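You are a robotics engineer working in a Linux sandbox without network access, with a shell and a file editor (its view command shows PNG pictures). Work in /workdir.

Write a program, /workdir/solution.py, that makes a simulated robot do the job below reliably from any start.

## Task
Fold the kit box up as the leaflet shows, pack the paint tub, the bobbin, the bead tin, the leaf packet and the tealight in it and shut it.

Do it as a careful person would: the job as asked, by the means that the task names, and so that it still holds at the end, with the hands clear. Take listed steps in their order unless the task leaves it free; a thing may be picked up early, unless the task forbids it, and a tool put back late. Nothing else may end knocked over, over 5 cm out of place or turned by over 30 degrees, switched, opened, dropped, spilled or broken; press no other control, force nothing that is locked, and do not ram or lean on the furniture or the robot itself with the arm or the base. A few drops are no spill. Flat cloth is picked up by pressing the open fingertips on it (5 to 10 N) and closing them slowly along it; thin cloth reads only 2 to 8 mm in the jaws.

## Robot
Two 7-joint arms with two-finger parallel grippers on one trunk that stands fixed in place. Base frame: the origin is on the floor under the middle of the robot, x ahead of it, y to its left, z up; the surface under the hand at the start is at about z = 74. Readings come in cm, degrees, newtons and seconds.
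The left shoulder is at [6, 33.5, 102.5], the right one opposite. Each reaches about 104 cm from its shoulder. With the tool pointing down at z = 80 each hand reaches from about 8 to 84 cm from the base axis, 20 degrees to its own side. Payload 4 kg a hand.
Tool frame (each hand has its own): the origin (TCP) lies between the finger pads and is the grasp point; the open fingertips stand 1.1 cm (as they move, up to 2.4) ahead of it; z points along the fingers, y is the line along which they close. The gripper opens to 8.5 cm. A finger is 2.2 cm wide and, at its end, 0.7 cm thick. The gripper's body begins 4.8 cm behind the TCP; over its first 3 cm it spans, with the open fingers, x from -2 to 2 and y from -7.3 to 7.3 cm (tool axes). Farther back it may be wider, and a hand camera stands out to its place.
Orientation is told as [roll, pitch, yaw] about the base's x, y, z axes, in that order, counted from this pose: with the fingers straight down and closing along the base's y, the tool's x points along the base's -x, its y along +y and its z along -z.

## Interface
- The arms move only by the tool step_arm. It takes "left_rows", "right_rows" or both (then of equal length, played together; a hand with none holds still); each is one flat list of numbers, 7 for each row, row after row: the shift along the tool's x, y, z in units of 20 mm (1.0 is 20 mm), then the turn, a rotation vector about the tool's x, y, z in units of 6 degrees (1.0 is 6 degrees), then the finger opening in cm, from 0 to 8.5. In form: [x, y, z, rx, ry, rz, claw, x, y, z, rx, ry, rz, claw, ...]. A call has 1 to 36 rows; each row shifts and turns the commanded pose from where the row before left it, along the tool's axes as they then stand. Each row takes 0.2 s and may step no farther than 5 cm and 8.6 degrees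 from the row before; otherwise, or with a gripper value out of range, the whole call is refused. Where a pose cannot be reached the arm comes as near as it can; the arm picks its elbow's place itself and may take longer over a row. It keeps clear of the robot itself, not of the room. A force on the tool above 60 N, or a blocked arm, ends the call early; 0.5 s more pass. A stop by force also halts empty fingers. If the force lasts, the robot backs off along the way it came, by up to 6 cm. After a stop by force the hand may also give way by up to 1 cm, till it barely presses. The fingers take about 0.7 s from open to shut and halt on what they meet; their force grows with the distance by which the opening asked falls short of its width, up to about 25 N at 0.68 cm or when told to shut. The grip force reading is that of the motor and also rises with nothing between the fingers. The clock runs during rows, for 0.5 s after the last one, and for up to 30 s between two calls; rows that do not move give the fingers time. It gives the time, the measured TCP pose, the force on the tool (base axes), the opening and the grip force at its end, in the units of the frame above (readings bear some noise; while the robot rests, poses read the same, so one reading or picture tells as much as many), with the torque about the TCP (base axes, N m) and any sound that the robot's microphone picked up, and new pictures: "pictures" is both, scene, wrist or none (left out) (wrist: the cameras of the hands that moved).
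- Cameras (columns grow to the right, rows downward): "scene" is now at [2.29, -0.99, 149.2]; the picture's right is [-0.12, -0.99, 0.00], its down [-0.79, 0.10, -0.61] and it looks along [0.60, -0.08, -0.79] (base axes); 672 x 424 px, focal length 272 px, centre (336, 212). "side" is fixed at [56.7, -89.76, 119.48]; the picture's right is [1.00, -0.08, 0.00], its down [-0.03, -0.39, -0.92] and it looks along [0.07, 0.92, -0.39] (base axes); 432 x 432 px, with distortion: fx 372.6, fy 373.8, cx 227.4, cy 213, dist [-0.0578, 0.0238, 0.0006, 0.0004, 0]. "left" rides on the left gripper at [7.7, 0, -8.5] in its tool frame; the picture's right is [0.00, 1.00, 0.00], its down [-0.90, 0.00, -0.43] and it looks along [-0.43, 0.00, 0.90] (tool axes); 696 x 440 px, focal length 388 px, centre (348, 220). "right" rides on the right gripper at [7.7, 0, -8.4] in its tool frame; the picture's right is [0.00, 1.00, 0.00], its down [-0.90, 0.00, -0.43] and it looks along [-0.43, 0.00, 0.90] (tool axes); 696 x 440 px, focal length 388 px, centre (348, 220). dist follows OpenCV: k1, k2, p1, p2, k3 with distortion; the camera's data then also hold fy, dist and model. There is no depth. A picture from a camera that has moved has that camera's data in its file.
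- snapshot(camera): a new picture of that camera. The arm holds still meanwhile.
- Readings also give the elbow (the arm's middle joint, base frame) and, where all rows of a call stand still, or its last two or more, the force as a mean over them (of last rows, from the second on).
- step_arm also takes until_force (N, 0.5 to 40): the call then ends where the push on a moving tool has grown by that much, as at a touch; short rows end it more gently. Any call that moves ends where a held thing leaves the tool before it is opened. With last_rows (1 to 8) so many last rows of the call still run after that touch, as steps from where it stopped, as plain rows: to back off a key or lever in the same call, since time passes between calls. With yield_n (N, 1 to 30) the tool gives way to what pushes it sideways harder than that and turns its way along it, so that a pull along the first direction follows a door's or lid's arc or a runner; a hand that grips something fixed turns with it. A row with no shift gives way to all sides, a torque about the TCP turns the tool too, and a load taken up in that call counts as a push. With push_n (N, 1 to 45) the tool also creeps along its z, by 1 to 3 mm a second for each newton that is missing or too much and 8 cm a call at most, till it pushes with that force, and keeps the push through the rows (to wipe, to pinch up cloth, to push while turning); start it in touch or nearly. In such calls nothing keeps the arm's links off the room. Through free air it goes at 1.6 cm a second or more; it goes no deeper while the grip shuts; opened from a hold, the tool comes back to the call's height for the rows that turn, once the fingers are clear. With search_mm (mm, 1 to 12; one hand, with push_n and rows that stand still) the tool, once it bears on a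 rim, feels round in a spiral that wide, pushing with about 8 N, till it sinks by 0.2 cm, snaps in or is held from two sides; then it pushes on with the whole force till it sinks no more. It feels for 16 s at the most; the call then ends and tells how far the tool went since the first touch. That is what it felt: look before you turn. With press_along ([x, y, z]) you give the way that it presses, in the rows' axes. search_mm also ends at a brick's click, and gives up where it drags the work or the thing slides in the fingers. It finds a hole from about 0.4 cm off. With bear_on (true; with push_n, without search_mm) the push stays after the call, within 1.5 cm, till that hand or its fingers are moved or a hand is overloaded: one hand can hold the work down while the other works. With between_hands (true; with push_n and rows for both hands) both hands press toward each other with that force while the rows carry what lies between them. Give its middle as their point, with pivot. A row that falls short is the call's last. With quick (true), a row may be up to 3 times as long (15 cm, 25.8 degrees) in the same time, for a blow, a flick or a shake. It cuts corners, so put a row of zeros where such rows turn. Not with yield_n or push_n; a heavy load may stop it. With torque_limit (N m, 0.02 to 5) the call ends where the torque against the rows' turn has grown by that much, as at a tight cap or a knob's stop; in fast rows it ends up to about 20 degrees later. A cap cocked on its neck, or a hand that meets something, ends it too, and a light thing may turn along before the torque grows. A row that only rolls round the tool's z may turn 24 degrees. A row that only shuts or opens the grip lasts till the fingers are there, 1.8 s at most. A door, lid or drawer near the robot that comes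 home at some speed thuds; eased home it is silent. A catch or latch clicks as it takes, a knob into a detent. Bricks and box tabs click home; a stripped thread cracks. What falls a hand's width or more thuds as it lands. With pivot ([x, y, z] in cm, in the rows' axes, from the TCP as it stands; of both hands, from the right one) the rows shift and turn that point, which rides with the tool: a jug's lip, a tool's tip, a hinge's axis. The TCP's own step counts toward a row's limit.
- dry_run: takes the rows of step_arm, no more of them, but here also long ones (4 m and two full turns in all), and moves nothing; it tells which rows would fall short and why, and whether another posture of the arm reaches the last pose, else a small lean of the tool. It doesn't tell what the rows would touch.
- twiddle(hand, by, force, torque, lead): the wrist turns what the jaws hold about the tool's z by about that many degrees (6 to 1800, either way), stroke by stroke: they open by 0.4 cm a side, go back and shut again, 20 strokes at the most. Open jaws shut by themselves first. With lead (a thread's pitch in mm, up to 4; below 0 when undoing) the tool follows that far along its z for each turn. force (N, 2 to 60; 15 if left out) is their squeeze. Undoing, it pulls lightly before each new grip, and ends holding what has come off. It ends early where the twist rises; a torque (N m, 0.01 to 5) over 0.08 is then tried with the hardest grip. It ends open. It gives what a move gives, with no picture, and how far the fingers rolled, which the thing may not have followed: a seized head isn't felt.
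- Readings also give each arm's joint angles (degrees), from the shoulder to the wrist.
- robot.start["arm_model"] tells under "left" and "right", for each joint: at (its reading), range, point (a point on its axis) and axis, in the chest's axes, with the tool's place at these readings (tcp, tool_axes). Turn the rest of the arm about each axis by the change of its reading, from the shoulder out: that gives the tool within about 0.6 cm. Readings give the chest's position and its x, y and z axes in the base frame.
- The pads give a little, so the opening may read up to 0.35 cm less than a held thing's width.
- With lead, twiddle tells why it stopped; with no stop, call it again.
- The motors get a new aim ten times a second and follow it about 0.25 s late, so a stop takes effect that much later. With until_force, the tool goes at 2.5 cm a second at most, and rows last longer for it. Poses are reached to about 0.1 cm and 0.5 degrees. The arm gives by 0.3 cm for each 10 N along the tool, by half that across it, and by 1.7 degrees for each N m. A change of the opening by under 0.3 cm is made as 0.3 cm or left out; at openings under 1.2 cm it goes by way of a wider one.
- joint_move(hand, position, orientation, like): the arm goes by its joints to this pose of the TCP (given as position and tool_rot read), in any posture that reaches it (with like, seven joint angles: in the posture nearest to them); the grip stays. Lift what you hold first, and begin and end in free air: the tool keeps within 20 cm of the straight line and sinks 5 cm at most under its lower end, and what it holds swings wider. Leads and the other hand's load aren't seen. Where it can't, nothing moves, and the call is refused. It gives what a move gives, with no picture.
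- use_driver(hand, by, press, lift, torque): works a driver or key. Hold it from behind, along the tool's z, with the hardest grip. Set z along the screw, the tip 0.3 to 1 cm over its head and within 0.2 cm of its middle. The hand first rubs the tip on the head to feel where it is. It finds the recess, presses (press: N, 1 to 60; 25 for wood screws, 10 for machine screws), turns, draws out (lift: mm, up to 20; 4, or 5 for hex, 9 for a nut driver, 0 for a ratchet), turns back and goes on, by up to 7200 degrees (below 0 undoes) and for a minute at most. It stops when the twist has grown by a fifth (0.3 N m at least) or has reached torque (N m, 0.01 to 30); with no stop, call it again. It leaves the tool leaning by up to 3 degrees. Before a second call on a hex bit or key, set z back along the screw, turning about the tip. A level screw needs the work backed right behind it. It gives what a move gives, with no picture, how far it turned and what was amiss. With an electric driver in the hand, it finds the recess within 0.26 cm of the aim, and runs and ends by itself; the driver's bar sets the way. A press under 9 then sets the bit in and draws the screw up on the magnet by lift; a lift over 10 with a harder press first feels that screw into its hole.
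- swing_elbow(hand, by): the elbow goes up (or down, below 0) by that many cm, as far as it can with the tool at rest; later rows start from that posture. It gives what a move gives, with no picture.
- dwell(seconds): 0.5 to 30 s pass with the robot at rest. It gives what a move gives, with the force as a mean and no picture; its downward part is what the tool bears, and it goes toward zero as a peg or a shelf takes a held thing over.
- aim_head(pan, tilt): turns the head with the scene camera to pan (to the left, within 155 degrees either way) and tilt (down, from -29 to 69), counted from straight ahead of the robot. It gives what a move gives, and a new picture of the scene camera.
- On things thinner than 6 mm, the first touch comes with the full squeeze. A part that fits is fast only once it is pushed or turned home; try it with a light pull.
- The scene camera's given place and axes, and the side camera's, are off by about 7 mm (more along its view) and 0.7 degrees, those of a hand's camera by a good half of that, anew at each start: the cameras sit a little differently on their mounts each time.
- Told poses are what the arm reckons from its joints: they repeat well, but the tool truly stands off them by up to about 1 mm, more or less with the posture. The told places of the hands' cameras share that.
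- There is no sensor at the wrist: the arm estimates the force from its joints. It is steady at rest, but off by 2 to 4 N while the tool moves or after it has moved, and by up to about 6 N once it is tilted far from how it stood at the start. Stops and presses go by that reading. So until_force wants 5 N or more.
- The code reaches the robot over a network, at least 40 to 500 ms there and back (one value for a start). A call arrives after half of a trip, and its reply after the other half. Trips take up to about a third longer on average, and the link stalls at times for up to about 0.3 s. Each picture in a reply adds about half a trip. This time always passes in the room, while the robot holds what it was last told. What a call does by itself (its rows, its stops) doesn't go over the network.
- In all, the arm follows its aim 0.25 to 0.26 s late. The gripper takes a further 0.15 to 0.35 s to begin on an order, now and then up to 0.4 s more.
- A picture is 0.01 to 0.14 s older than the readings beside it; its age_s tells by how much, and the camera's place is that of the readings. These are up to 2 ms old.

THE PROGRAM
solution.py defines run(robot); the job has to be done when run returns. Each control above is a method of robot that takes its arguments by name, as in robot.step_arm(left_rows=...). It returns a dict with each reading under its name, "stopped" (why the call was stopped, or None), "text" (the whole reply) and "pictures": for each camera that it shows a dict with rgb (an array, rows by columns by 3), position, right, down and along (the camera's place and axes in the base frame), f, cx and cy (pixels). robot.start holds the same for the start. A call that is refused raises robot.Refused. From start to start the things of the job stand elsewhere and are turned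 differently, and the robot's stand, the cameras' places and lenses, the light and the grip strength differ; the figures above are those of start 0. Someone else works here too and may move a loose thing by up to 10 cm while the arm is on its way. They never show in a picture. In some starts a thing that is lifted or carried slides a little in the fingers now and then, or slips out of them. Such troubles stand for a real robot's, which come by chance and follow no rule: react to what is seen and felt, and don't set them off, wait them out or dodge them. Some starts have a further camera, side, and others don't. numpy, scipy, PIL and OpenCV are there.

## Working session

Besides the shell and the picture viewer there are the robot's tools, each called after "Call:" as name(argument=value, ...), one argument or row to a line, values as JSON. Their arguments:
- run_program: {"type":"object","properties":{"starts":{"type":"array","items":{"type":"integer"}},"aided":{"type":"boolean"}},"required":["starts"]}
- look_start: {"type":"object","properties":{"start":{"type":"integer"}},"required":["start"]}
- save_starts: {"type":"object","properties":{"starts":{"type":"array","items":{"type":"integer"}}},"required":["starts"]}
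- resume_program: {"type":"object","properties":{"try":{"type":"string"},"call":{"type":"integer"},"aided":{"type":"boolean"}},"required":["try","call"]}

Start 0 reads:
t: 0.0
left_position: [52.92, 12.11, 99.14]
left_tool_rot: [0.0, 0.0, 0.0]
left_contact_force: [0.0, 0.0, 0.0]
left_ft_torque: [0.0, 0.0, 0.0]
left_grip_width: 8.52
left_finger_force: 0.1
left_joint angles: [4.7, 34.4, -34.2, 75.0, 19.1, 76.2, 141.3]
left_elbow: [29.5, 31.71, 137.39]
right_position: [49.79, -21.92, 97.57]
right_tool_rot: [0.0, 0.0, 0.0]
right_contact_force: [0.0, 0.0, 0.0]
right_ft_torque: [0.0, 0.0, 0.0]
right_grip_width: 8.52
right_finger_force: 0.1
right_joint angles: [-16.9, 30.9, -48.7, 89.7, 24.2, 70.4, 144.0]
right_elbow: [26.11, -39.9, 138.8]
chest position: [-0.01, -0.0, 102.48]
chest axes: [[1.0, 0.0004, 0.0], [-0.0004, 1.0, 0.0], [0.0, 0.0, 1.0]]
head pan, tilt: [-7.1, 52.6]
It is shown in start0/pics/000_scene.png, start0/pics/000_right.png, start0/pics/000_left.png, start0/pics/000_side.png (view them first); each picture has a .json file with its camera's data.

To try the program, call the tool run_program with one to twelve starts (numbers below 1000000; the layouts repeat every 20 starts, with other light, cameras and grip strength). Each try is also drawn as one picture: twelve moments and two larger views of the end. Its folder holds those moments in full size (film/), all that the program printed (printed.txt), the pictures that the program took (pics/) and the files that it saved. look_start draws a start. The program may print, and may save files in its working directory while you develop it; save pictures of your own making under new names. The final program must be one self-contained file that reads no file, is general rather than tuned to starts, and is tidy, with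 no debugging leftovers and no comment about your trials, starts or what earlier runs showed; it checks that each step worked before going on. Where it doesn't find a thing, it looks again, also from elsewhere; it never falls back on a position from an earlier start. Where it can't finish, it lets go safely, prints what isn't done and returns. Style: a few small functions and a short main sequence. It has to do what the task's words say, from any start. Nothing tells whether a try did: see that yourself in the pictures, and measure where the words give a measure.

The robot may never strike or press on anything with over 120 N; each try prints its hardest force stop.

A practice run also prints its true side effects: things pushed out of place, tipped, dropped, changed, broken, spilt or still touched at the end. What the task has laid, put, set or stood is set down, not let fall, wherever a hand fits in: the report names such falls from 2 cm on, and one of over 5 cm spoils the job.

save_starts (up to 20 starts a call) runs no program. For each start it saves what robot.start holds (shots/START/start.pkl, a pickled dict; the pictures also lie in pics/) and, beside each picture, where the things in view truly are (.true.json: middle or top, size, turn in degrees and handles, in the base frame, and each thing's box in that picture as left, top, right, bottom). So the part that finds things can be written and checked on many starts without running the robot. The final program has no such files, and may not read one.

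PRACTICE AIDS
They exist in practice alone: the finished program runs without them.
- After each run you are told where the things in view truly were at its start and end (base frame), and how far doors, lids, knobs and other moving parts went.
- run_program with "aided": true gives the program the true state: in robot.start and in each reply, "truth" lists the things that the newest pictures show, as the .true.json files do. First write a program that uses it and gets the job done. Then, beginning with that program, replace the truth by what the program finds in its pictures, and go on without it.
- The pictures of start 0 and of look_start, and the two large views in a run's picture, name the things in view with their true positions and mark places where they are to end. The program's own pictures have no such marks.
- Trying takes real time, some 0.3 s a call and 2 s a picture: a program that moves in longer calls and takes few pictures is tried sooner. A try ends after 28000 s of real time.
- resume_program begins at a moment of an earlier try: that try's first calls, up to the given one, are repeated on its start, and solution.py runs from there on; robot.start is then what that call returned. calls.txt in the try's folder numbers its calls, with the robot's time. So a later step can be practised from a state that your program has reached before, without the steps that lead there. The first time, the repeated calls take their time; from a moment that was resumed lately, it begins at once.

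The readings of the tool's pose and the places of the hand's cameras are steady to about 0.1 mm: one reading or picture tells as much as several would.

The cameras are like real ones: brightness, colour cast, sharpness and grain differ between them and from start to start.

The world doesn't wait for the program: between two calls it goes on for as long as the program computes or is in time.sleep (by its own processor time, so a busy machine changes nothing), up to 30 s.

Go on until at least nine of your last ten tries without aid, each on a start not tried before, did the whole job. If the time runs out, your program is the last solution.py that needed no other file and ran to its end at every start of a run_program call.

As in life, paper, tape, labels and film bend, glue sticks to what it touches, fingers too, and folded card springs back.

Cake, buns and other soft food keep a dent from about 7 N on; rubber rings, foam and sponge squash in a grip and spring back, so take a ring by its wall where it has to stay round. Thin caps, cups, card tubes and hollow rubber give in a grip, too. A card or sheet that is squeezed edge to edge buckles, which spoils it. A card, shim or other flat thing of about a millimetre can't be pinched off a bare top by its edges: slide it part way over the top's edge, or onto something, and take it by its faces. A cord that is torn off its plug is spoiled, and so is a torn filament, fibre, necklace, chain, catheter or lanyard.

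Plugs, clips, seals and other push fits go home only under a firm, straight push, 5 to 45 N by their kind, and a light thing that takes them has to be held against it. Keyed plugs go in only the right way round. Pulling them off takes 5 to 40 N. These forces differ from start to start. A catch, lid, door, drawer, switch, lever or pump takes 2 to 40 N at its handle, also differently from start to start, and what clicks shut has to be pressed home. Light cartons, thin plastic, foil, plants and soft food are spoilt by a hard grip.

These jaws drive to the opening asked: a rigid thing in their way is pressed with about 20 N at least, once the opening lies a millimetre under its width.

```bash
cd /workdir; ls -laR . | head -50; cat start0/pics/*.json; nproc; free -g; python3 -V
```

```text
.:
total 16
drwxr-xr-x  4 agent agent 4096 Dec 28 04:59 .
drwxr-xr-x 22 root  root  4096 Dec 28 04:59 ..
drwxr-xr-x  2 agent agent 4096 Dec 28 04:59 pics
drwxr-xr-x  3 agent agent 4096 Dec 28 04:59 start0

./pics:
total 8
drwxr-xr-x 2 agent agent 4096 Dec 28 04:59 .
drwxr-xr-x 4 agent agent 4096 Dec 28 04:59 ..

./start0:
total 12
drwxr-xr-x 3 agent agent 4096 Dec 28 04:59 .
drwxr-xr-x 4 agent agent 4096 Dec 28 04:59 ..
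drwxr-xr-x 2 agent agent 4096 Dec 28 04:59 pics

./start0/pics:
total 1548
drwxr-xr-x 2 agent agent   4096 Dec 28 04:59 .
drwxr-xr-x 3 agent agent   4096 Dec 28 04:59 ..
-rw-r--r-- 1 agent agent    188 Jan  1  1970 000_left.json
-rw-r--r-- 1 agent agent 443344 Jan  1  1970 000_left.png
-rw-r--r-- 1 agent agent    194 Jan  1  1970 000_right.json
-rw-r--r-- 1 agent agent 363611 Jan  1  1970 000_right.png
-rw-r--r-- 1 agent agent    195 Jan  1  1970 000_scene.json
-rw-r--r-- 1 agent agent 468907 Jan  1  1970 000_scene.png
-rw-r--r-- 1 agent agent    270 Jan  1  1970 000_side.json
-rw-r--r-- 1 agent agent 275078 Jan  1  1970 000_side.png
{"position": [45.26, 12.15, 107.61], "right": [-0.0014, 1.0, 0.0013], "down": [0.9029, 0.0007, 0.43], "along": [0.43, 0.0018, -0.9029], "f": 387.7, "cx": 348.0, "cy": 220.0, "age_s": 0.03}{"position": [42.05, -21.94, 106.08], "right": [-0.0009, 1.0, 0.002], "down": [0.9027, -0.0001, 0.4301], "along": [0.4301, 0.0022, -0.9027], "f": 387.7, "cx": 348.0, "cy": 220.0, "age_s": 0.027}{"position": [2.29, -0.99, 149.2], "right": [-0.1236, -0.9923, 0.0], "down": [-0.7883, 0.0982, -0.6074], "along": [0.6027, -0.0751, -0.7944], "f": 272.4, "cx": 336.0, "cy": 212.0, "age_s": 0.039}{"position": [56.7, -89.76, 119.48], "right": [0.9968, -0.08, 0.0], "down": [-0.0314, -0.3918, -0.9195], "along": [0.0735, 0.9166, -0.393], "f": 372.6, "cx": 227.4, "cy": 213.0, "fy": 373.8, "dist": [-0.0578, 0.0238, 0.0006, 0.0004, 0], "model": "radial", "age_s": 0.11}2
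               total        used        free      shared  buff/cache   available
Mem:               3           0           3           0           0           3
Swap:              0           0           0
Python 3.13.15
```

View /workdir/start0/pics/000_scene.png

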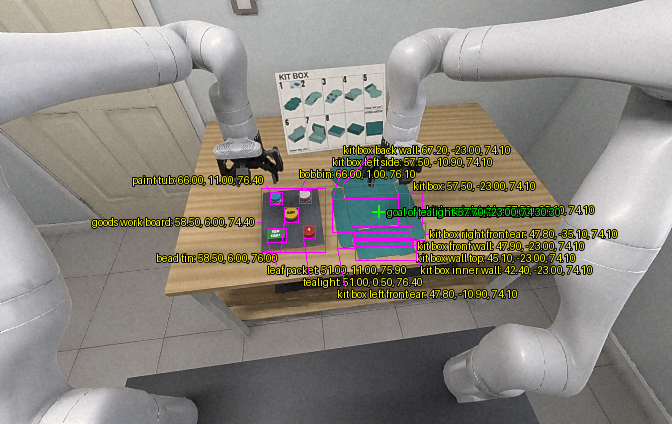

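View /workdir/start0/pics/000_right.png

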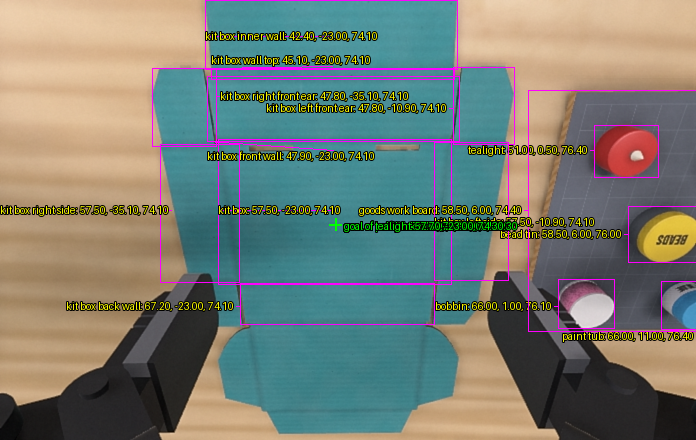

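View /workdir/start0/pics/000_left.png

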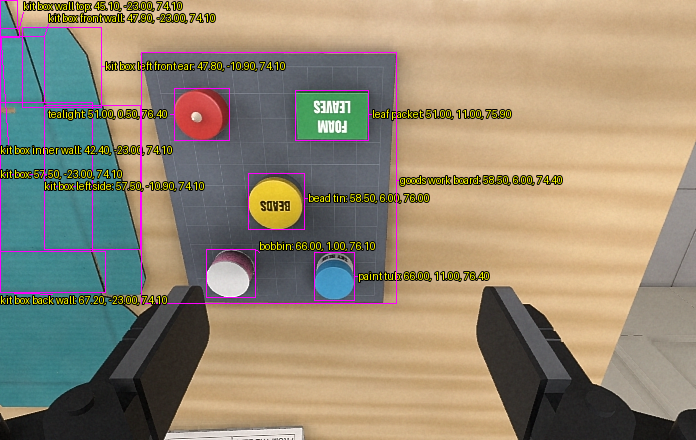

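View /workdir/start0/pics/000_side.png

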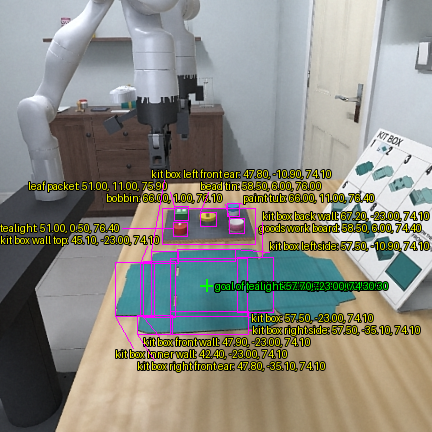

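Call:
save_starts(
  starts=[0,1,2,3,4,5,6,7,8,9,10,11,12,13,14,15,16,17,18,19],
)

```text
shots/0: start.pkl, pics/000_scene.true.json, pics/000_right.true.json, pics/000_left.true.json, pics/000_side.true.json
shots/1: start.pkl, pics/000_scene.true.json, pics/000_right.true.json, pics/000_left.true.json, pics/000_side.true.json
shots/2: start.pkl, pics/000_scene.true.json, pics/000_right.true.json, pics/000_left.true.json, pics/000_side.true.json
shots/3: start.pkl, pics/000_scene.true.json, pics/000_right.true.json, pics/000_left.true.json, pics/000_side.true.json
shots/4: start.pkl, pics/000_scene.true.json, pics/000_right.true.json, pics/000_left.true.json, pics/000_side.true.json
shots/5: start.pkl, pics/000_scene.true.json, pics/000_right.true.json, pics/000_left.true.json, pics/000_side.true.json
shots/6: start.pkl, pics/000_scene.true.json, pics/000_right.true.json, pics/000_left.true.json, pics/000_side.true.json
shots/7: start.pkl, pics/000_scene.true.json, pics/000_right.true.json, pics/000_left.true.json, pics/000_side.true.json
shots/8: start.pkl, pics/000_scene.true.json, pics/000_right.true.json, pics/000_left.true.json, pics/000_side.true.json
shots/9: start.pkl, pics/000_scene.true.json, pics/000_right.true.json, pics/000_left.true.json, pics/000_side.true.json
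shots/10: start.pkl, pics/000_scene.true.json, pics/000_right.true.json, pics/000_left.true.json, pics/000_side.true.json
shots/11: start.pkl, pics/000_scene.true.json, pics/000_right.true.json, pics/000_left.true.json, pics/000_side.true.json
shots/12: start.pkl, pics/000_scene.true.json, pics/000_right.true.json, pics/000_left.true.json, pics/000_side.true.json
shots/13: start.pkl, pics/000_scene.true.json, pics/000_right.true.json, pics/000_left.true.json, pics/000_side.true.json
shots/14: start.pkl, pics/000_scene.true.json, pics/000_right.true.json, pics/000_left.true.json, pics/000_side.true.json
shots/15: start.pkl, pics/000_scene.true.json, pics/000_right.true.json, pics/000_left.true.json, pics/000_side.true.json
shots/16: start.pkl, pics/000_scene.true.json, pics/000_right.true.json, pics/000_left.true.json, pics/000_side.true.json
shots/17: start.pkl, pics/000_scene.true.json, pics/000_right.true.json, pics/000_left.true.json, pics/000_side.true.json
shots/18: start.pkl, pics/000_scene.true.json, pics/000_right.true.json, pics/000_left.true.json, pics/000_side.true.json
shots/19: start.pkl, pics/000_scene.true.json, pics/000_right.true.json, pics/000_left.true.json, pics/000_side.true.json
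```

```bash
cd /workdir; ls -R shots/0; cat shots/0/pics/000_scene.true.json; echo; python3 -c "
import pickle
d=pickle.load(open('shots/0/start.pkl','rb'))
for k,v in d.items():
    if k=='pictures':
        for c,p in v.items(): print(c,{a:(b.shape if hasattr(b,'shape') and a=='rgb' else b) for a,b in p.items()})
    else: print(k,repr(v))
"; pip list 2>/dev/null
```

```text
shots/0:
pics
start.pkl

shots/0/pics:
000_left.json
000_left.png
000_left.true.json
000_right.json
000_right.png
000_right.true.json
000_scene.json
000_scene.png
000_scene.true.json
000_side.json
000_side.png
000_side.true.json
{"time_s": 0.0, "things": [{"name": "kit box", "centre": [57.5, -23.0, 74.1], "size": [19.3, 14.3, 0.3], "yaw": -90.0, "tilt": 0, "foot_top_z": [74.0, 74.3], "box": [345, 193, 409, 232]}, {"name": "paint tub", "centre": [66.0, 11.0, 76.4], "size": [3.6, 3.6, 3.0], "yaw": -90.0, "tilt": 0, "foot_top_z": [74.9, 77.9], "box": [270, 192, 282, 204]}, {"name": "kit box inside", "top": [57.7, -23.0, 74.3], "size": [16.6, 10.6], "yaw": -90.0}, {"name": "bobbin", "centre": [66.0, 1.0, 76.1], "size": [4.0, 4.0, 2.4], "yaw": -90.0, "tilt": 0, "foot_top_z": [74.9, 77.3], "box": [299, 190, 311, 203]}, {"name": "bead tin", "centre": [58.5, 6.0, 76.0], "size": [4.6, 4.6, 2.2], "yaw": -90.0, "tilt": 0, "foot_top_z": [74.9, 77.1], "box": [284, 207, 298, 222]}, {"name": "leaf packet", "centre": [51.0, 11.0, 75.9], "size": [5.6, 3.6, 2.0], "yaw": -90.0, "tilt": 0, "foot_top_z": [74.9, 76.9], "box": [267, 228, 286, 242]}, {"name": "tealight", "centre": [51.0, 0.5, 76.4], "size": [3.8, 3.8, 3.0], "yaw": -90.0, "tilt": 0, "foot_top_z": [74.9, 77.9], "box": [303, 225, 315, 238]}, {"name": "kit box front wall", "centre": [47.9, -23.0, 74.1], "moves": "turns", "axis": [0.0, 1.0, 0.0], "pivot": [50.4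, -23.0, 74.1], "now": -0.0, "shut_open": [90.0, 0.0], "box": [351, 226, 413, 245]}, {"name": "kit box wall top", "centre": [45.1, -23.0, 74.1], "moves": "turns", "axis": [0.0, 1.0, 0.0], "pivot": [45.5, -23.0, 74.1], "now": -0.0, "shut_open": [90.0, 0.0], "box": [355, 238, 412, 246]}, {"name": "kit box inner wall", "centre": [42.4, -23.0, 74.1], "handles": [[40.8, -23.0, 74.1]], "moves": "turns", "axis": [0.0, 1.0, 0.0], "pivot": [44.8, -23.0, 74.1], "now": -0.0, "shut_open": [90.0, 0.0], "box": [355, 240, 416, 260]}, {"name": "kit box left front ear", "centre": [47.8, -10.9, 74.1], "handles": [[45.5, -11.9, 74.1]], "moves": "turns", "axis": [0.0, 1.0, 0.0], "pivot": [50.7, -10.8, 74.1], "now": -0.0, "shut_open": [90.0, 0.0], "box": [337, 231, 354, 248]}, {"name": "goods work board", "centre": [58.5, 6.0, 74.4], "size": [20.0, 24.0, 0.9], "yaw": -90.0, "tilt": 0, "foot_top_z": [74.0, 74.9], "box": [261, 188, 325, 252]}, {"name": "kit box right front ear", "centre": [47.8, -35.1, 74.1], "handles": [[45.5, -34.7, 74.1]], "moves": "turns", "axis": [0.0, 1.0, 0.0], "pivot": [50.7, -35.2, 74.1], "now": -0.0, "shut_open": [90.0, 0.0], "box": [409, 223, 425, 240]}, {"name": "kit box left side", "centre": [57.5, -10.9, 74.1], "moves": "turns", "axis": [1.0, 0.0, 0.0], "pivot": [57.5, -13.3, 74.1], "now": 0.0, "shut_open": [90.0, 0.0], "box": [332, 199, 351, 232]}, {"name": "kit box right side", "centre": [57.5, -35.1, 74.1], "moves": "turns", "axis": [-1.0, 0.0, 0.0], "pivot": [57.5, -32.6, 74.1], "now": 0.0, "shut_open": [90.0, 0.0], "box": [398, 193, 422, 225]}, {"name": "kit box back wall", "centre": [67.2, -23.0, 74.1], "moves": "turns", "axis": [0.0, -1.0, 0.0], "pivot": [64.7, -23.0, 74.1], "now": -0.0, "shut_open": [90.0, 0.0], "box": [343, 183, 397, 198]}]}
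stopped None
text 't: 0.0\nleft_position: [52.92, 12.11, 99.14]\nleft_tool_rot: [0.0, 0.0, 0.0]\nleft_contact_force: [0.0, 0.0, 0.0]\nleft_ft_torque: [0.0, 0.0, 0.0]\nleft_grip_width: 8.52\nleft_finger_force: 0.1\nleft_joint angles: [4.7, 34.4, -34.2, 75.0, 19.1, 76.2, 141.3]\nleft_elbow: [29.5, 31.71, 137.39]\nright_position: [49.79, -21.92, 97.57]\nright_tool_rot: [0.0, 0.0, 0.0]\nright_contact_force: [0.0, 0.0, 0.0]\nright_ft_torque: [0.0, 0.0, 0.0]\nright_grip_width: 8.52\nright_finger_force: 0.1\nright_joint angles: [-16.9, 30.9, -48.7, 89.7, 24.2, 70.4, 144.0]\nright_elbow: [26.11, -39.9, 138.8]\nchest position: [-0.01, -0.0, 102.48]\nchest axes: [[1.0, 0.0004, 0.0], [-0.0004, 1.0, 0.0], [0.0, 0.0, 1.0]]\nhead pan, tilt: [-7.1, 52.6]'
t 0.0
left_position [52.92, 12.11, 99.14]
left_tool_rot [0.0, 0.0, 0.0]
left_contact_force [0.0, 0.0, 0.0]
left_ft_torque [0.0, 0.0, 0.0]
left_grip_width 8.52
left_finger_force 0.1
left_joint angles [4.7, 34.4, -34.2, 75.0, 19.1, 76.2, 141.3]
left_elbow [29.5, 31.71, 137.39]
right_position [49.79, -21.92, 97.57]
right_tool_rot [0.0, 0.0, 0.0]
right_contact_force [0.0, 0.0, 0.0]
right_ft_torque [0.0, 0.0, 0.0]
right_grip_width 8.52
right_finger_force 0.1
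right_joint angles [-16.9, 30.9, -48.7, 89.7, 24.2, 70.4, 144.0]
right_elbow [26.11, -39.9, 138.8]
chest position [-0.01, -0.0, 102.48]
chest axes [[1.0, 0.0004, 0.0], [-0.0004, 1.0, 0.0], [0.0, 0.0, 1.0]]
head pan, tilt [-7.1, 52.6]
scene {'position': array([  2.29,  -0.99, 149.2 ]), 'right': array([-0.1236, -0.9923,  0.    ]), 'down': array([-0.7883,  0.0982, -0.6074]), 'along': array([ 0.6027, -0.0751, -0.7944]), 'f': 272.4, 'cx': 336.0, 'cy': 212.0, 'age_s': 0.039, 'rgb': (424, 672, 3)}
right {'position': array([ 42.05, -21.94, 106.08]), 'right': array([-9.e-04,  1.e+00,  2.e-03]), 'down': array([ 9.027e-01, -1.000e-04,  4.301e-01]), 'along': array([ 0.4301,  0.0022, -0.9027]), 'f': 387.7, 'cx': 348.0, 'cy': 220.0, 'age_s': 0.027, 'rgb': (440, 696, 3)}
left {'position': array([ 45.26,  12.15, 107.61]), 'right': array([-0.0014,  1.    ,  0.0013]), 'down': array([9.029e-01, 7.000e-04, 4.300e-01]), 'along': array([ 0.43  ,  0.0018, -0.9029]), 'f': 387.7, 'cx': 348.0, 'cy': 220.0, 'age_s': 0.03, 'rgb': (440, 696, 3)}
side {'position': array([ 56.7 , -89.76, 119.48]), 'right': array([ 0.9968, -0.08  ,  0.    ]), 'down': array([-0.0314, -0.3918, -0.9195]), 'along': array([ 0.0735,  0.9166, -0.393 ]), 'f': 372.6, 'cx': 227.4, 'cy': 213.0, 'fy': 373.8, 'dist': array([-0.0578,  0.0238,  0.0006,  0.0004,  0.    ]), 'model': 'radial', 'age_s': 0.11, 'rgb': (432, 432, 3)}
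arm_model {'left': {'at': [4.71, 34.42, -34.23, 75.02, 19.13, 76.19, 141.26], 'range': [[-175.0, 175.0], [-126.0, 126.0], [-175.0, 175.0], [2.0, 145.0], [-175.0, 175.0], [-117.0, 117.0], [-175.0, 175.0]], 'point': [[6.0, 33.0, -12.84], [6.04, 33.54, 0.0], [17.95, 33.19, 17.35], [29.46, 31.72, 34.91], [44.92, 18.55, 30.15], [52.93, 12.1, 27.62], [52.93, 12.09, 10.88]], 'axis': [[0.0, 0.0, -1.0], [0.0821, 0.9966, 0.0], [0.5634, -0.0464, 0.8249], [0.5303, 0.7859, -0.318], [0.7576, -0.6077, -0.2383], [0.6257, 0.78, 0.0003], [0.0005, -0.0001, -1.0]], 'slides': [False, False, False, False, False, False, False], 'tcp': [52.94, 12.08, -3.33], 'tool_axes': [[-1.0, -0.0001, -0.0005], [-0.0001, 1.0, -0.0001], [0.0005, -0.0001, -1.0]]}, 'right': {'at': [-16.88, 30.94, -48.71, 89.72, 24.21, 70.39, 143.97], 'range': [[-175.0, 175.0], [-126.0, 126.0], [-175.0, 175.0], [2.0, 145.0], [-175.0, 175.0], [-117.0, 117.0], [-175.0, 175.0]], 'point': [[6.0, -33.0, -12.84], [5.84, -33.51, 0.0], [16.01, -37.27, 18.04], [26.09, -39.89, 36.34], [41.7, -27.82, 29.6], [49.77, -21.94, 26.05], [49.77, -21.92, 9.3]], 'axis': [[0.0, 0.0, 1.0], [0.2904, 0.9569, 0.0], [-0.4919, 0.1493, -0.8577], [-0.425, 0.8186, 0.3863], [-0.7623, -0.5538, 0.335], [-0.5878, 0.809, -0.0001], [-0.0006, -0.0003, 1.0]], 'slides': [False, False, False, False, False, False, False], 'tcp': [49.78, -21.92, -4.9], 'tool_axes': [[-1.0, 0.0005, -0.0006], [0.0005, 1.0, 0.0003], [0.0006, 0.0003, -1.0]]}}
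```

```bash
cd /workdir; python3 -c "
import pickle,json,glob
for s in range(20):
    d=pickle.load(open(f'shots/{s}/start.pkl','rb'))
    T={}
    for f in glob.glob(f'shots/{s}/pics/*.true.json'):
        for t in json.load(open(f))['things']: T[t['name']]=t
    print('==',s,d['left_position'],d['right_position'],d['chest position'],d['chest axes'][0],d['head pan, tilt'],list(d['pictures']))
    for n in ['kit box','kit box inside','goods work board','paint tub','bobbin','bead tin','leaf packet','tealight']:
        t=T.get(n,{})
        print('  ',n,t.get('centre',t.get('top')),t.get('size'),t.get('yaw'))
    print('  ',[k for k in T if k not in ['kit box','kit box inside','goods work board','paint tub','bobbin','bead tin','leaf packet','tealight']]) if s<2 else 0
"; python3 -c "
import numpy,scipy,cv2,PIL;print(numpy.__version__,scipy.__version__,cv2.__version__,PIL.__version__)
try:
  import mujoco; print('mujoco')
except Exception as e: print(e)
try:
  import matplotlib; print('mpl')
except Exception as e: print(e)
"; which gcc g++ cc
```

```text
== 0 [52.92, 12.11, 99.14] [49.79, -21.92, 97.57] [-0.01, -0.0, 102.48] [1.0, 0.0004, 0.0] [-7.1, 52.6] ['scene', 'right', 'left', 'side']
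   kit box [57.5, -23.0, 74.1] [19.3, 14.3, 0.3] -90.0
   kit box inside [57.7, -23.0, 74.3] [16.6, 10.6] -90.0
   goods work board [58.5, 6.0, 74.4] [20.0, 24.0, 0.9] -90.0
   paint tub [66.0, 11.0, 76.4] [3.6, 3.6, 3.0] -90.0
   bobbin [66.0, 1.0, 76.1] [4.0, 4.0, 2.4] -90.0
   bead tin [58.5, 6.0, 76.0] [4.6, 4.6, 2.2] -90.0
   leaf packet [51.0, 11.0, 75.9] [5.6, 3.6, 2.0] -90.0
   tealight [51.0, 0.5, 76.4] [3.8, 3.8, 3.0] -90.0
   ['kit box front wall', 'kit box wall top', 'kit box inner wall', 'kit box left front ear', 'kit box right front ear', 'kit box left side', 'kit box right side', 'kit box back wall']
== 1 [54.18, 31.57, 97.54] [44.19, -12.8, 106.22] [-0.01, -0.0, 102.48] [1.0, 0.0, 0.0] [20.1, 53.1] ['scene', 'right', 'left', 'side']
   kit box [52.5, -13.0, 74.1] [19.3, 14.3, 0.3] -90.0
   kit box inside [52.7, -13.0, 74.3] [16.6, 10.6] -90.0
   goods work board [53.5, 16.0, 74.4] [20.0, 24.0, 0.9] -90.0
   paint tub [61.0, 21.0, 76.4] [3.6, 3.6, 3.0] -90.0
   bobbin [61.0, 11.0, 76.1] [4.0, 4.0, 2.4] -90.0
   bead tin [53.5, 16.0, 76.0] [4.6, 4.6, 2.2] -90.0
   leaf packet [46.0, 21.0, 75.9] [5.6, 3.6, 2.0] -90.0
   tealight [46.0, 10.5, 76.4] [3.8, 3.8, 3.0] -90.0
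   ['kit box front wall', 'kit box wall top', 'kit box inner wall', 'kit box left front ear', 'kit box right front ear', 'kit box left side', 'kit box right side', 'kit box back wall']
== 2 [48.95, 23.84, 106.42] [50.57, -19.88, 98.35] [-0.01, -0.02, 102.49] [1.0, 0.0004, 0.0] [0.8, 60.8] ['scene', 'right', 'left', 'side']
   kit box [47.5, -18.0, 74.1] [19.3, 14.3, 0.3] -90.0
   kit box inside [47.7, -18.0, 74.3] [16.6, 10.6] -90.0
   goods work board None None None
   paint tub [56.0, 16.0, 76.4] [3.6, 3.6, 3.0] -90.0
   bobbin [56.0, 6.0, 76.1] [4.0, 4.0, 2.4] -90.0
   bead tin [48.5, 11.0, 76.0] [4.6, 4.6, 2.2] -90.0
   leaf packet [41.0, 16.0, 75.9] [5.6, 3.6, 2.0] -90.0
   tealight [41.0, 5.5, 76.4] [3.8, 3.8, 3.0] -90.0
== 3 [44.69, 30.99, 107.21] [44.27, -12.49, 103.81] [-0.01, 0.02, 102.47] [1.0, 0.0, 0.0] [22.2, 57.4] ['scene', 'right', 'left', 'side']
   kit box [52.5, -8.0, 74.1] [19.3, 14.3, 0.3] -90.0
   kit box inside [52.7, -8.0, 74.3] [16.6, 10.6] -90.0
   goods work board None None None
   paint tub [62.3, 27.1, 76.4] [3.6, 3.6, 3.0] -88.0
   bobbin [62.6, 17.1, 76.1] [4.0, 4.0, 2.4] -88.0
   bead tin [54.9, 21.8, 76.0] [4.6, 4.6, 2.2] -88.0
   leaf packet [47.3, 26.6, 75.9] [5.6, 3.6, 2.0] -88.0
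   tealight [47.6, 16.1, 76.4] [3.8, 3.8, 3.0] -88.0
== 4 [43.09, 16.23, 105.38] [43.48, -15.01, 107.57] [0.0, 0.0, 102.48] [1.0, 0.0004, 0.0] [-1.5, 55.8] ['scene', 'right', 'left', 'side']
   kit box [47.5, -18.0, 74.1] [19.3, 14.3, 0.3] -90.0
   kit box inside [47.7, -18.0, 74.3] [16.6, 10.6] -90.0
   goods work board [51.5, 11.8, 74.4] [20.0, 24.0, 0.9] -90.0
   paint tub [59.0, 16.8, 76.4] [3.6, 3.6, 3.0] -90.0
   bobbin [59.0, 6.8, 76.1] [4.0, 4.0, 2.4] -90.0
   bead tin [51.5, 11.8, 76.0] [4.6, 4.6, 2.2] -90.0
   leaf packet [44.0, 16.9, 75.9] [5.6, 3.6, 2.0] -90.0
   tealight [44.0, 6.4, 76.4] [3.8, 3.8, 3.0] -90.0
== 5 [54.85, 29.69, 98.11] [51.61, -17.1, 103.64] [0.0, -0.0, 102.47] [1.0, 0.0004, 0.0] [-0.1, 51.9] ['scene', 'right', 'left', 'side']
   kit box [57.5, -13.0, 74.1] [19.3, 14.3, 0.3] -90.0
   kit box inside [57.7, -13.0, 74.3] [16.6, 10.6] -90.0
   goods work board [61.8, 16.4, 74.4] [20.0, 24.0, 0.9] -91.0
   paint tub [69.4, 21.3, 76.4] [3.6, 3.6, 3.0] -91.0
   bobbin [69.2, 11.3, 76.1] [4.0, 4.0, 2.4] -91.0
   bead tin [61.8, 16.4, 76.0] [4.6, 4.6, 2.2] -91.0
   leaf packet [54.4, 21.6, 75.9] [5.6, 3.6, 2.0] -91.0
   tealight [54.2, 11.1, 76.4] [3.8, 3.8, 3.0] -91.0
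== 6 [44.06, 13.1, 104.06] [44.81, -30.82, 106.74] [0.01, -0.0, 102.49] [1.0, 0.0, 0.0] [-19.3, 58.3] ['scene', 'right', 'left', 'side']
   kit box [47.5, -28.0, 74.1] [19.3, 14.3, 0.3] -90.0
   kit box inside [47.7, -28.0, 74.3] [16.6, 10.6] -90.0
   goods work board [48.6, 1.7, 74.4] [20.0, 24.0, 0.9] -94.0
   paint tub [56.4, 6.2, 76.4] [3.6, 3.6, 3.0] -94.0
   bobbin [55.8, -3.7, 76.1] [4.0, 4.0, 2.4] -94.0
   bead tin [48.6, 1.7, 76.0] [4.6, 4.6, 2.2] -94.0
   leaf packet [41.4, 7.2, 75.9] [5.6, 3.6, 2.0] -94.0
   tealight [40.8, -3.3, 76.4] [3.8, 3.8, 3.0] -94.0
== 7 [46.68, 27.75, 103.27] [52.97, -11.93, 102.47] [0.01, -0.01, 102.48] [1.0, 0.0004, 0.0] [17.6, 63.4] ['scene', 'right', 'left', 'side']
   kit box [52.5, -13.0, 74.1] [19.3, 14.3, 0.3] -90.0
   kit box inside [52.7, -13.0, 74.3] [16.6, 10.6] -90.0
   goods work board [53.5, 16.0, 74.4] [20.0, 24.0, 0.9] -90.0
   paint tub [61.0, 21.0, 76.4] [3.6, 3.6, 3.0] -90.0
   bobbin [61.0, 11.0, 76.1] [4.0, 4.0, 2.4] -90.0
   bead tin [53.5, 16.0, 76.0] [4.6, 4.6, 2.2] -90.0
   leaf packet [46.0, 21.0, 75.9] [5.6, 3.6, 2.0] -90.0
   tealight [46.0, 10.5, 76.4] [3.8, 3.8, 3.0] -90.0
== 8 [51.96, 15.86, 101.7] [49.55, -22.41, 101.55] [0.0, -0.02, 102.48] [1.0, 0.0004, 0.0] [-16.3, 57.8] ['scene', 'right', 'left', 'side']
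   kit box [52.5, -23.0, 74.1] [19.3, 14.3, 0.3] -90.0
   kit box inside [52.7, -23.0, 74.3] [16.6, 10.6] -90.0
   goods work board [53.5, 6.0, 74.4] [20.0, 24.0, 0.9] -90.0
   paint tub [61.0, 11.0, 76.4] [3.6, 3.6, 3.0] -90.0
   bobbin [61.0, 1.0, 76.1] [4.0, 4.0, 2.4] -90.0
   bead tin [53.5, 6.0, 76.0] [4.6, 4.6, 2.2] -90.0
   leaf packet [46.0, 11.0, 75.9] [5.6, 3.6, 2.0] -90.0
   tealight [46.0, 0.5, 76.4] [3.8, 3.8, 3.0] -90.0
== 9 [49.33, 22.91, 99.3] [47.94, -25.59, 100.69] [0.01, -0.0, 102.47] [1.0, 0.0, 0.0] [-6.3, 55.5] ['scene', 'right', 'left', 'side']
   kit box [52.5, -18.0, 74.1] [19.3, 14.3, 0.3] -90.0
   kit box inside [52.7, -18.0, 74.3] [16.6, 10.6] -90.0
   goods work board [53.5, 11.0, 74.4] [20.0, 24.0, 0.9] -90.0
   paint tub [61.0, 16.0, 76.4] [3.6, 3.6, 3.0] -90.0
   bobbin [61.0, 6.0, 76.1] [4.0, 4.0, 2.4] -90.0
   bead tin [53.5, 11.0, 76.0] [4.6, 4.6, 2.2] -90.0
   leaf packet [46.0, 16.0, 75.9] [5.6, 3.6, 2.0] -90.0
   tealight [46.0, 5.5, 76.4] [3.8, 3.8, 3.0] -90.0
== 10 [51.74, 16.67, 101.52] [46.03, -28.93, 105.08] [0.01, 0.0, 102.48] [1.0, 0.0004, 0.0] [-9.5, 54.3] ['scene', 'right', 'left', 'side']
   kit box [52.5, -28.0, 74.1] [19.3, 14.3, 0.3] -90.0
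   kit box inside [52.7, -28.0, 74.3] [16.6, 10.6] -90.0
   goods work board [54.1, 1.4, 74.4] [20.0, 24.0, 0.9] -90.0
   paint tub [61.6, 6.5, 76.4] [3.6, 3.6, 3.0] -90.0
   bobbin [61.7, -3.5, 76.1] [4.0, 4.0, 2.4] -90.0
   bead tin [54.1, 1.4, 76.0] [4.6, 4.6, 2.2] -90.0
   leaf packet [46.6, 6.4, 75.9] [5.6, 3.6, 2.0] -90.0
   tealight [46.7, -4.1, 76.4] [3.8, 3.8, 3.0] -90.0
== 11 [49.2, 22.98, 100.27] [49.36, -22.64, 98.66] [-0.01, 0.01, 102.48] [1.0, 0.0004, 0.0] [5.5, 58.0] ['scene', 'right', 'left', 'side']
   kit box [47.5, -18.0, 74.1] [19.3, 14.3, 0.3] -90.0
   kit box inside [47.7, -18.0, 74.3] [16.6, 10.6] -90.0
   goods work board [48.5, 11.0, 74.4] [20.0, 24.0, 0.9] -90.0
   paint tub [56.0, 16.0, 76.4] [3.6, 3.6, 3.0] -90.0
   bobbin [56.0, 6.0, 76.1] [4.0, 4.0, 2.4] -90.0
   bead tin [48.5, 11.0, 76.0] [4.6, 4.6, 2.2] -90.0
   leaf packet [41.0, 16.0, 75.9] [5.6, 3.6, 2.0] -90.0
   tealight [41.0, 5.5, 76.4] [3.8, 3.8, 3.0] -90.0
== 12 [47.83, 32.61, 106.48] [52.89, -12.28, 98.89] [0.01, 0.02, 102.48] [1.0, 0.0004, 0.0] [21.5, 64.8] ['scene', 'right', 'left', 'side']
   kit box [42.5, -8.0, 74.1] [19.3, 14.3, 0.3] -90.0
   kit box inside [42.7, -8.0, 74.3] [16.6, 10.6] -90.0
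   goods work board None None None
   paint tub [48.7, 26.1, 76.4] [3.6, 3.6, 3.0] -91.0
   bobbin [48.6, 16.1, 76.1] [4.0, 4.0, 2.4] -91.0
   bead tin [41.2, 21.3, 76.0] [4.6, 4.6, 2.2] -91.0
   leaf packet [33.7, 26.4, 75.9] [5.6, 3.6, 2.0] -91.0
   tealight [33.6, 15.9, 76.4] [3.8, 3.8, 3.0] -91.0
== 13 [51.31, 18.04, 98.41] [48.2, -25.07, 105.55] [-0.01, -0.0, 102.49] [1.0, 0.0004, 0.0] [-14.1, 57.2] ['scene', 'right', 'left', 'side']
   kit box [52.5, -23.0, 74.1] [19.3, 14.3, 0.3] -90.0
   kit box inside [52.7, -23.0, 74.3] [16.6, 10.6] -90.0
   goods work board [52.2, 6.3, 74.4] [20.0, 24.0, 0.9] -88.0
   paint tub [59.5, 11.6, 76.4] [3.6, 3.6, 3.0] -88.0
   bobbin [59.8, 1.6, 76.1] [4.0, 4.0, 2.4] -88.0
   bead tin [52.2, 6.3, 76.0] [4.6, 4.6, 2.2] -88.0
   leaf packet [44.5, 11.1, 75.9] [5.6, 3.6, 2.0] -88.0
   tealight [44.8, 0.6, 76.4] [3.8, 3.8, 3.0] -88.0
== 14 [56.38, 35.06, 99.77] [52.04, -15.73, 103.38] [0.03, -0.02, 102.47] [1.0, 0.0004, 0.0] [-8.4, 62.0] ['scene', 'right', 'left', 'side']
   kit box [42.5, -13.0, 74.1] [19.3, 14.3, 0.3] -90.0
   kit box inside [42.7, -13.0, 74.3] [16.6, 10.6] -90.0
   goods work board [45.1, 17.0, 74.4] [20.0, 24.0, 0.9] -94.0
   paint tub [52.9, 21.5, 76.4] [3.6, 3.6, 3.0] -94.0
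   bobbin [52.2, 11.5, 76.1] [4.0, 4.0, 2.4] -94.0
   bead tin [45.1, 17.0, 76.0] [4.6, 4.6, 2.2] -94.0
   leaf packet [37.9, 22.5, 75.9] [5.6, 3.6, 2.0] -94.0
   tealight [37.2, 12.0, 76.4] [3.8, 3.8, 3.0] -94.0
== 15 [51.65, 16.84, 98.23] [51.87, -31.07, 98.51] [0.0, -0.01, 102.48] [1.0, 0.0004, 0.0] [-9.4, 55.6] ['scene', 'right', 'left', 'side']
   kit box [52.5, -23.0, 74.1] [19.3, 14.3, 0.3] -90.0
   kit box inside [52.7, -23.0, 74.3] [16.6, 10.6] -90.0
   goods work board [53.5, 6.0, 74.4] [20.0, 24.0, 0.9] -90.0
   paint tub [61.0, 11.0, 76.4] [3.6, 3.6, 3.0] -90.0
   bobbin [61.0, 1.0, 76.1] [4.0, 4.0, 2.4] -90.0
   bead tin [53.5, 6.0, 76.0] [4.6, 4.6, 2.2] -90.0
   leaf packet [46.0, 11.0, 75.9] [5.6, 3.6, 2.0] -90.0
   tealight [46.0, 0.5, 76.4] [3.8, 3.8, 3.0] -90.0
== 16 [51.04, 18.51, 97.79] [51.37, -17.79, 100.4] [0.02, 0.01, 102.47] [1.0, 0.0, 0.0] [-22.5, 51.1] ['scene', 'right', 'left', 'side']
   kit box [47.5, -18.0, 74.1] [19.3, 14.3, 0.3] -90.0
   kit box inside [47.7, -18.0, 74.3] [16.6, 10.6] -90.0
   goods work board [48.5, 11.0, 74.4] [20.0, 24.0, 0.9] -90.0
   paint tub [56.0, 16.0, 76.4] [3.6, 3.6, 3.0] -90.0
   bobbin [56.0, 6.0, 76.1] [4.0, 4.0, 2.4] -90.0
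   bead tin [48.5, 11.0, 76.0] [4.6, 4.6, 2.2] -90.0
   leaf packet [41.0, 16.0, 75.9] [5.6, 3.6, 2.0] -90.0
   tealight [41.0, 5.5, 76.4] [3.8, 3.8, 3.0] -90.0
== 17 [53.86, 32.08, 97.83] [52.69, -13.39, 100.51] [-0.0, 0.01, 102.5] [1.0, 0.0004, 0.0] [3.0, 59.1] ['scene', 'right', 'left', 'side']
   kit box [42.5, -13.0, 74.1] [19.3, 14.3, 0.3] -90.0
   kit box inside [42.7, -13.0, 74.3] [16.6, 10.6] -90.0
   goods work board [43.4, 16.9, 74.4] [20.0, 24.0, 0.9] -93.0
   paint tub [51.1, 21.5, 76.4] [3.6, 3.6, 3.0] -93.0
   bobbin [50.6, 11.5, 76.1] [4.0, 4.0, 2.4] -93.0
   bead tin [43.4, 16.9, 76.0] [4.6, 4.6, 2.2] -93.0
   leaf packet [36.1, 22.2, 75.9] [5.6, 3.6, 2.0] -93.0
   tealight [35.6, 11.8, 76.4] [3.8, 3.8, 3.0] -93.0
== 18 [52.01, 15.7, 103.87] [49.74, -21.98, 102.55] [0.02, -0.02, 102.48] [1.0, 0.0, 0.0] [-5.8, 54.8] ['scene', 'right', 'left', 'side']
   kit box [52.5, -23.0, 74.1] [19.3, 14.3, 0.3] -90.0
   kit box inside [52.7, -23.0, 74.3] [16.6, 10.6] -90.0
   goods work board [53.5, 6.0, 74.4] [20.0, 24.0, 0.9] -90.0
   paint tub [61.0, 11.0, 76.4] [3.6, 3.6, 3.0] -90.0
   bobbin [61.0, 1.0, 76.1] [4.0, 4.0, 2.4] -90.0
   bead tin [53.5, 6.0, 76.0] [4.6, 4.6, 2.2] -90.0
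   leaf packet [46.0, 11.0, 75.9] [5.6, 3.6, 2.0] -90.0
   tealight [46.0, 0.5, 76.4] [3.8, 3.8, 3.0] -90.0
== 19 [52.82, 12.66, 98.22] [41.56, -19.63, 107.6] [0.02, -0.0, 102.48] [1.0, 0.0004, 0.0] [-11.0, 60.9] ['scene', 'right', 'left', 'side']
   kit box [47.5, -23.0, 74.1] [19.3, 14.3, 0.3] -90.0
   kit box inside [47.7, -23.0, 74.3] [16.6, 10.6] -90.0
   goods work board [48.5, 6.0, 74.4] [20.0, 24.0, 0.9] -90.0
   paint tub [56.0, 11.0, 76.4] [3.6, 3.6, 3.0] -90.0
   bobbin [56.0, 1.0, 76.1] [4.0, 4.0, 2.4] -90.0
   bead tin [48.5, 6.0, 76.0] [4.6, 4.6, 2.2] -90.0
   leaf packet [41.0, 11.0, 75.9] [5.6, 3.6, 2.0] -90.0
   tealight [41.0, 0.5, 76.4] [3.8, 3.8, 3.0] -90.0
2.3.5 1.16.1 4.12.0 12.3.0
mujoco
No module named 'matplotlib'which: no gcc in (/usr/local/sbin:/usr/local/bin:/usr/sbin:/usr/bin:/sbin:/bin)
which: no g++ in (/usr/local/sbin:/usr/local/bin:/usr/sbin:/usr/bin:/sbin:/bin)
which: no cc in (/usr/local/sbin:/usr/local/bin:/usr/sbin:/usr/bin:/sbin:/bin)
```

```bash
cd /workdir; mkdir -p v; python3 -c "
from PIL import Image
for part in range(2):
  W=Image.new('RGB',(672*3,424*4))
  for i in range(10):
    s=part*10+i
    W.paste(Image.open(f'shots/{s}/pics/000_scene.png'),((i%3)*672,(i//3)*424))
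  W.save(f'v/scenes{part}.png')
"
```

```text
(no output)
```

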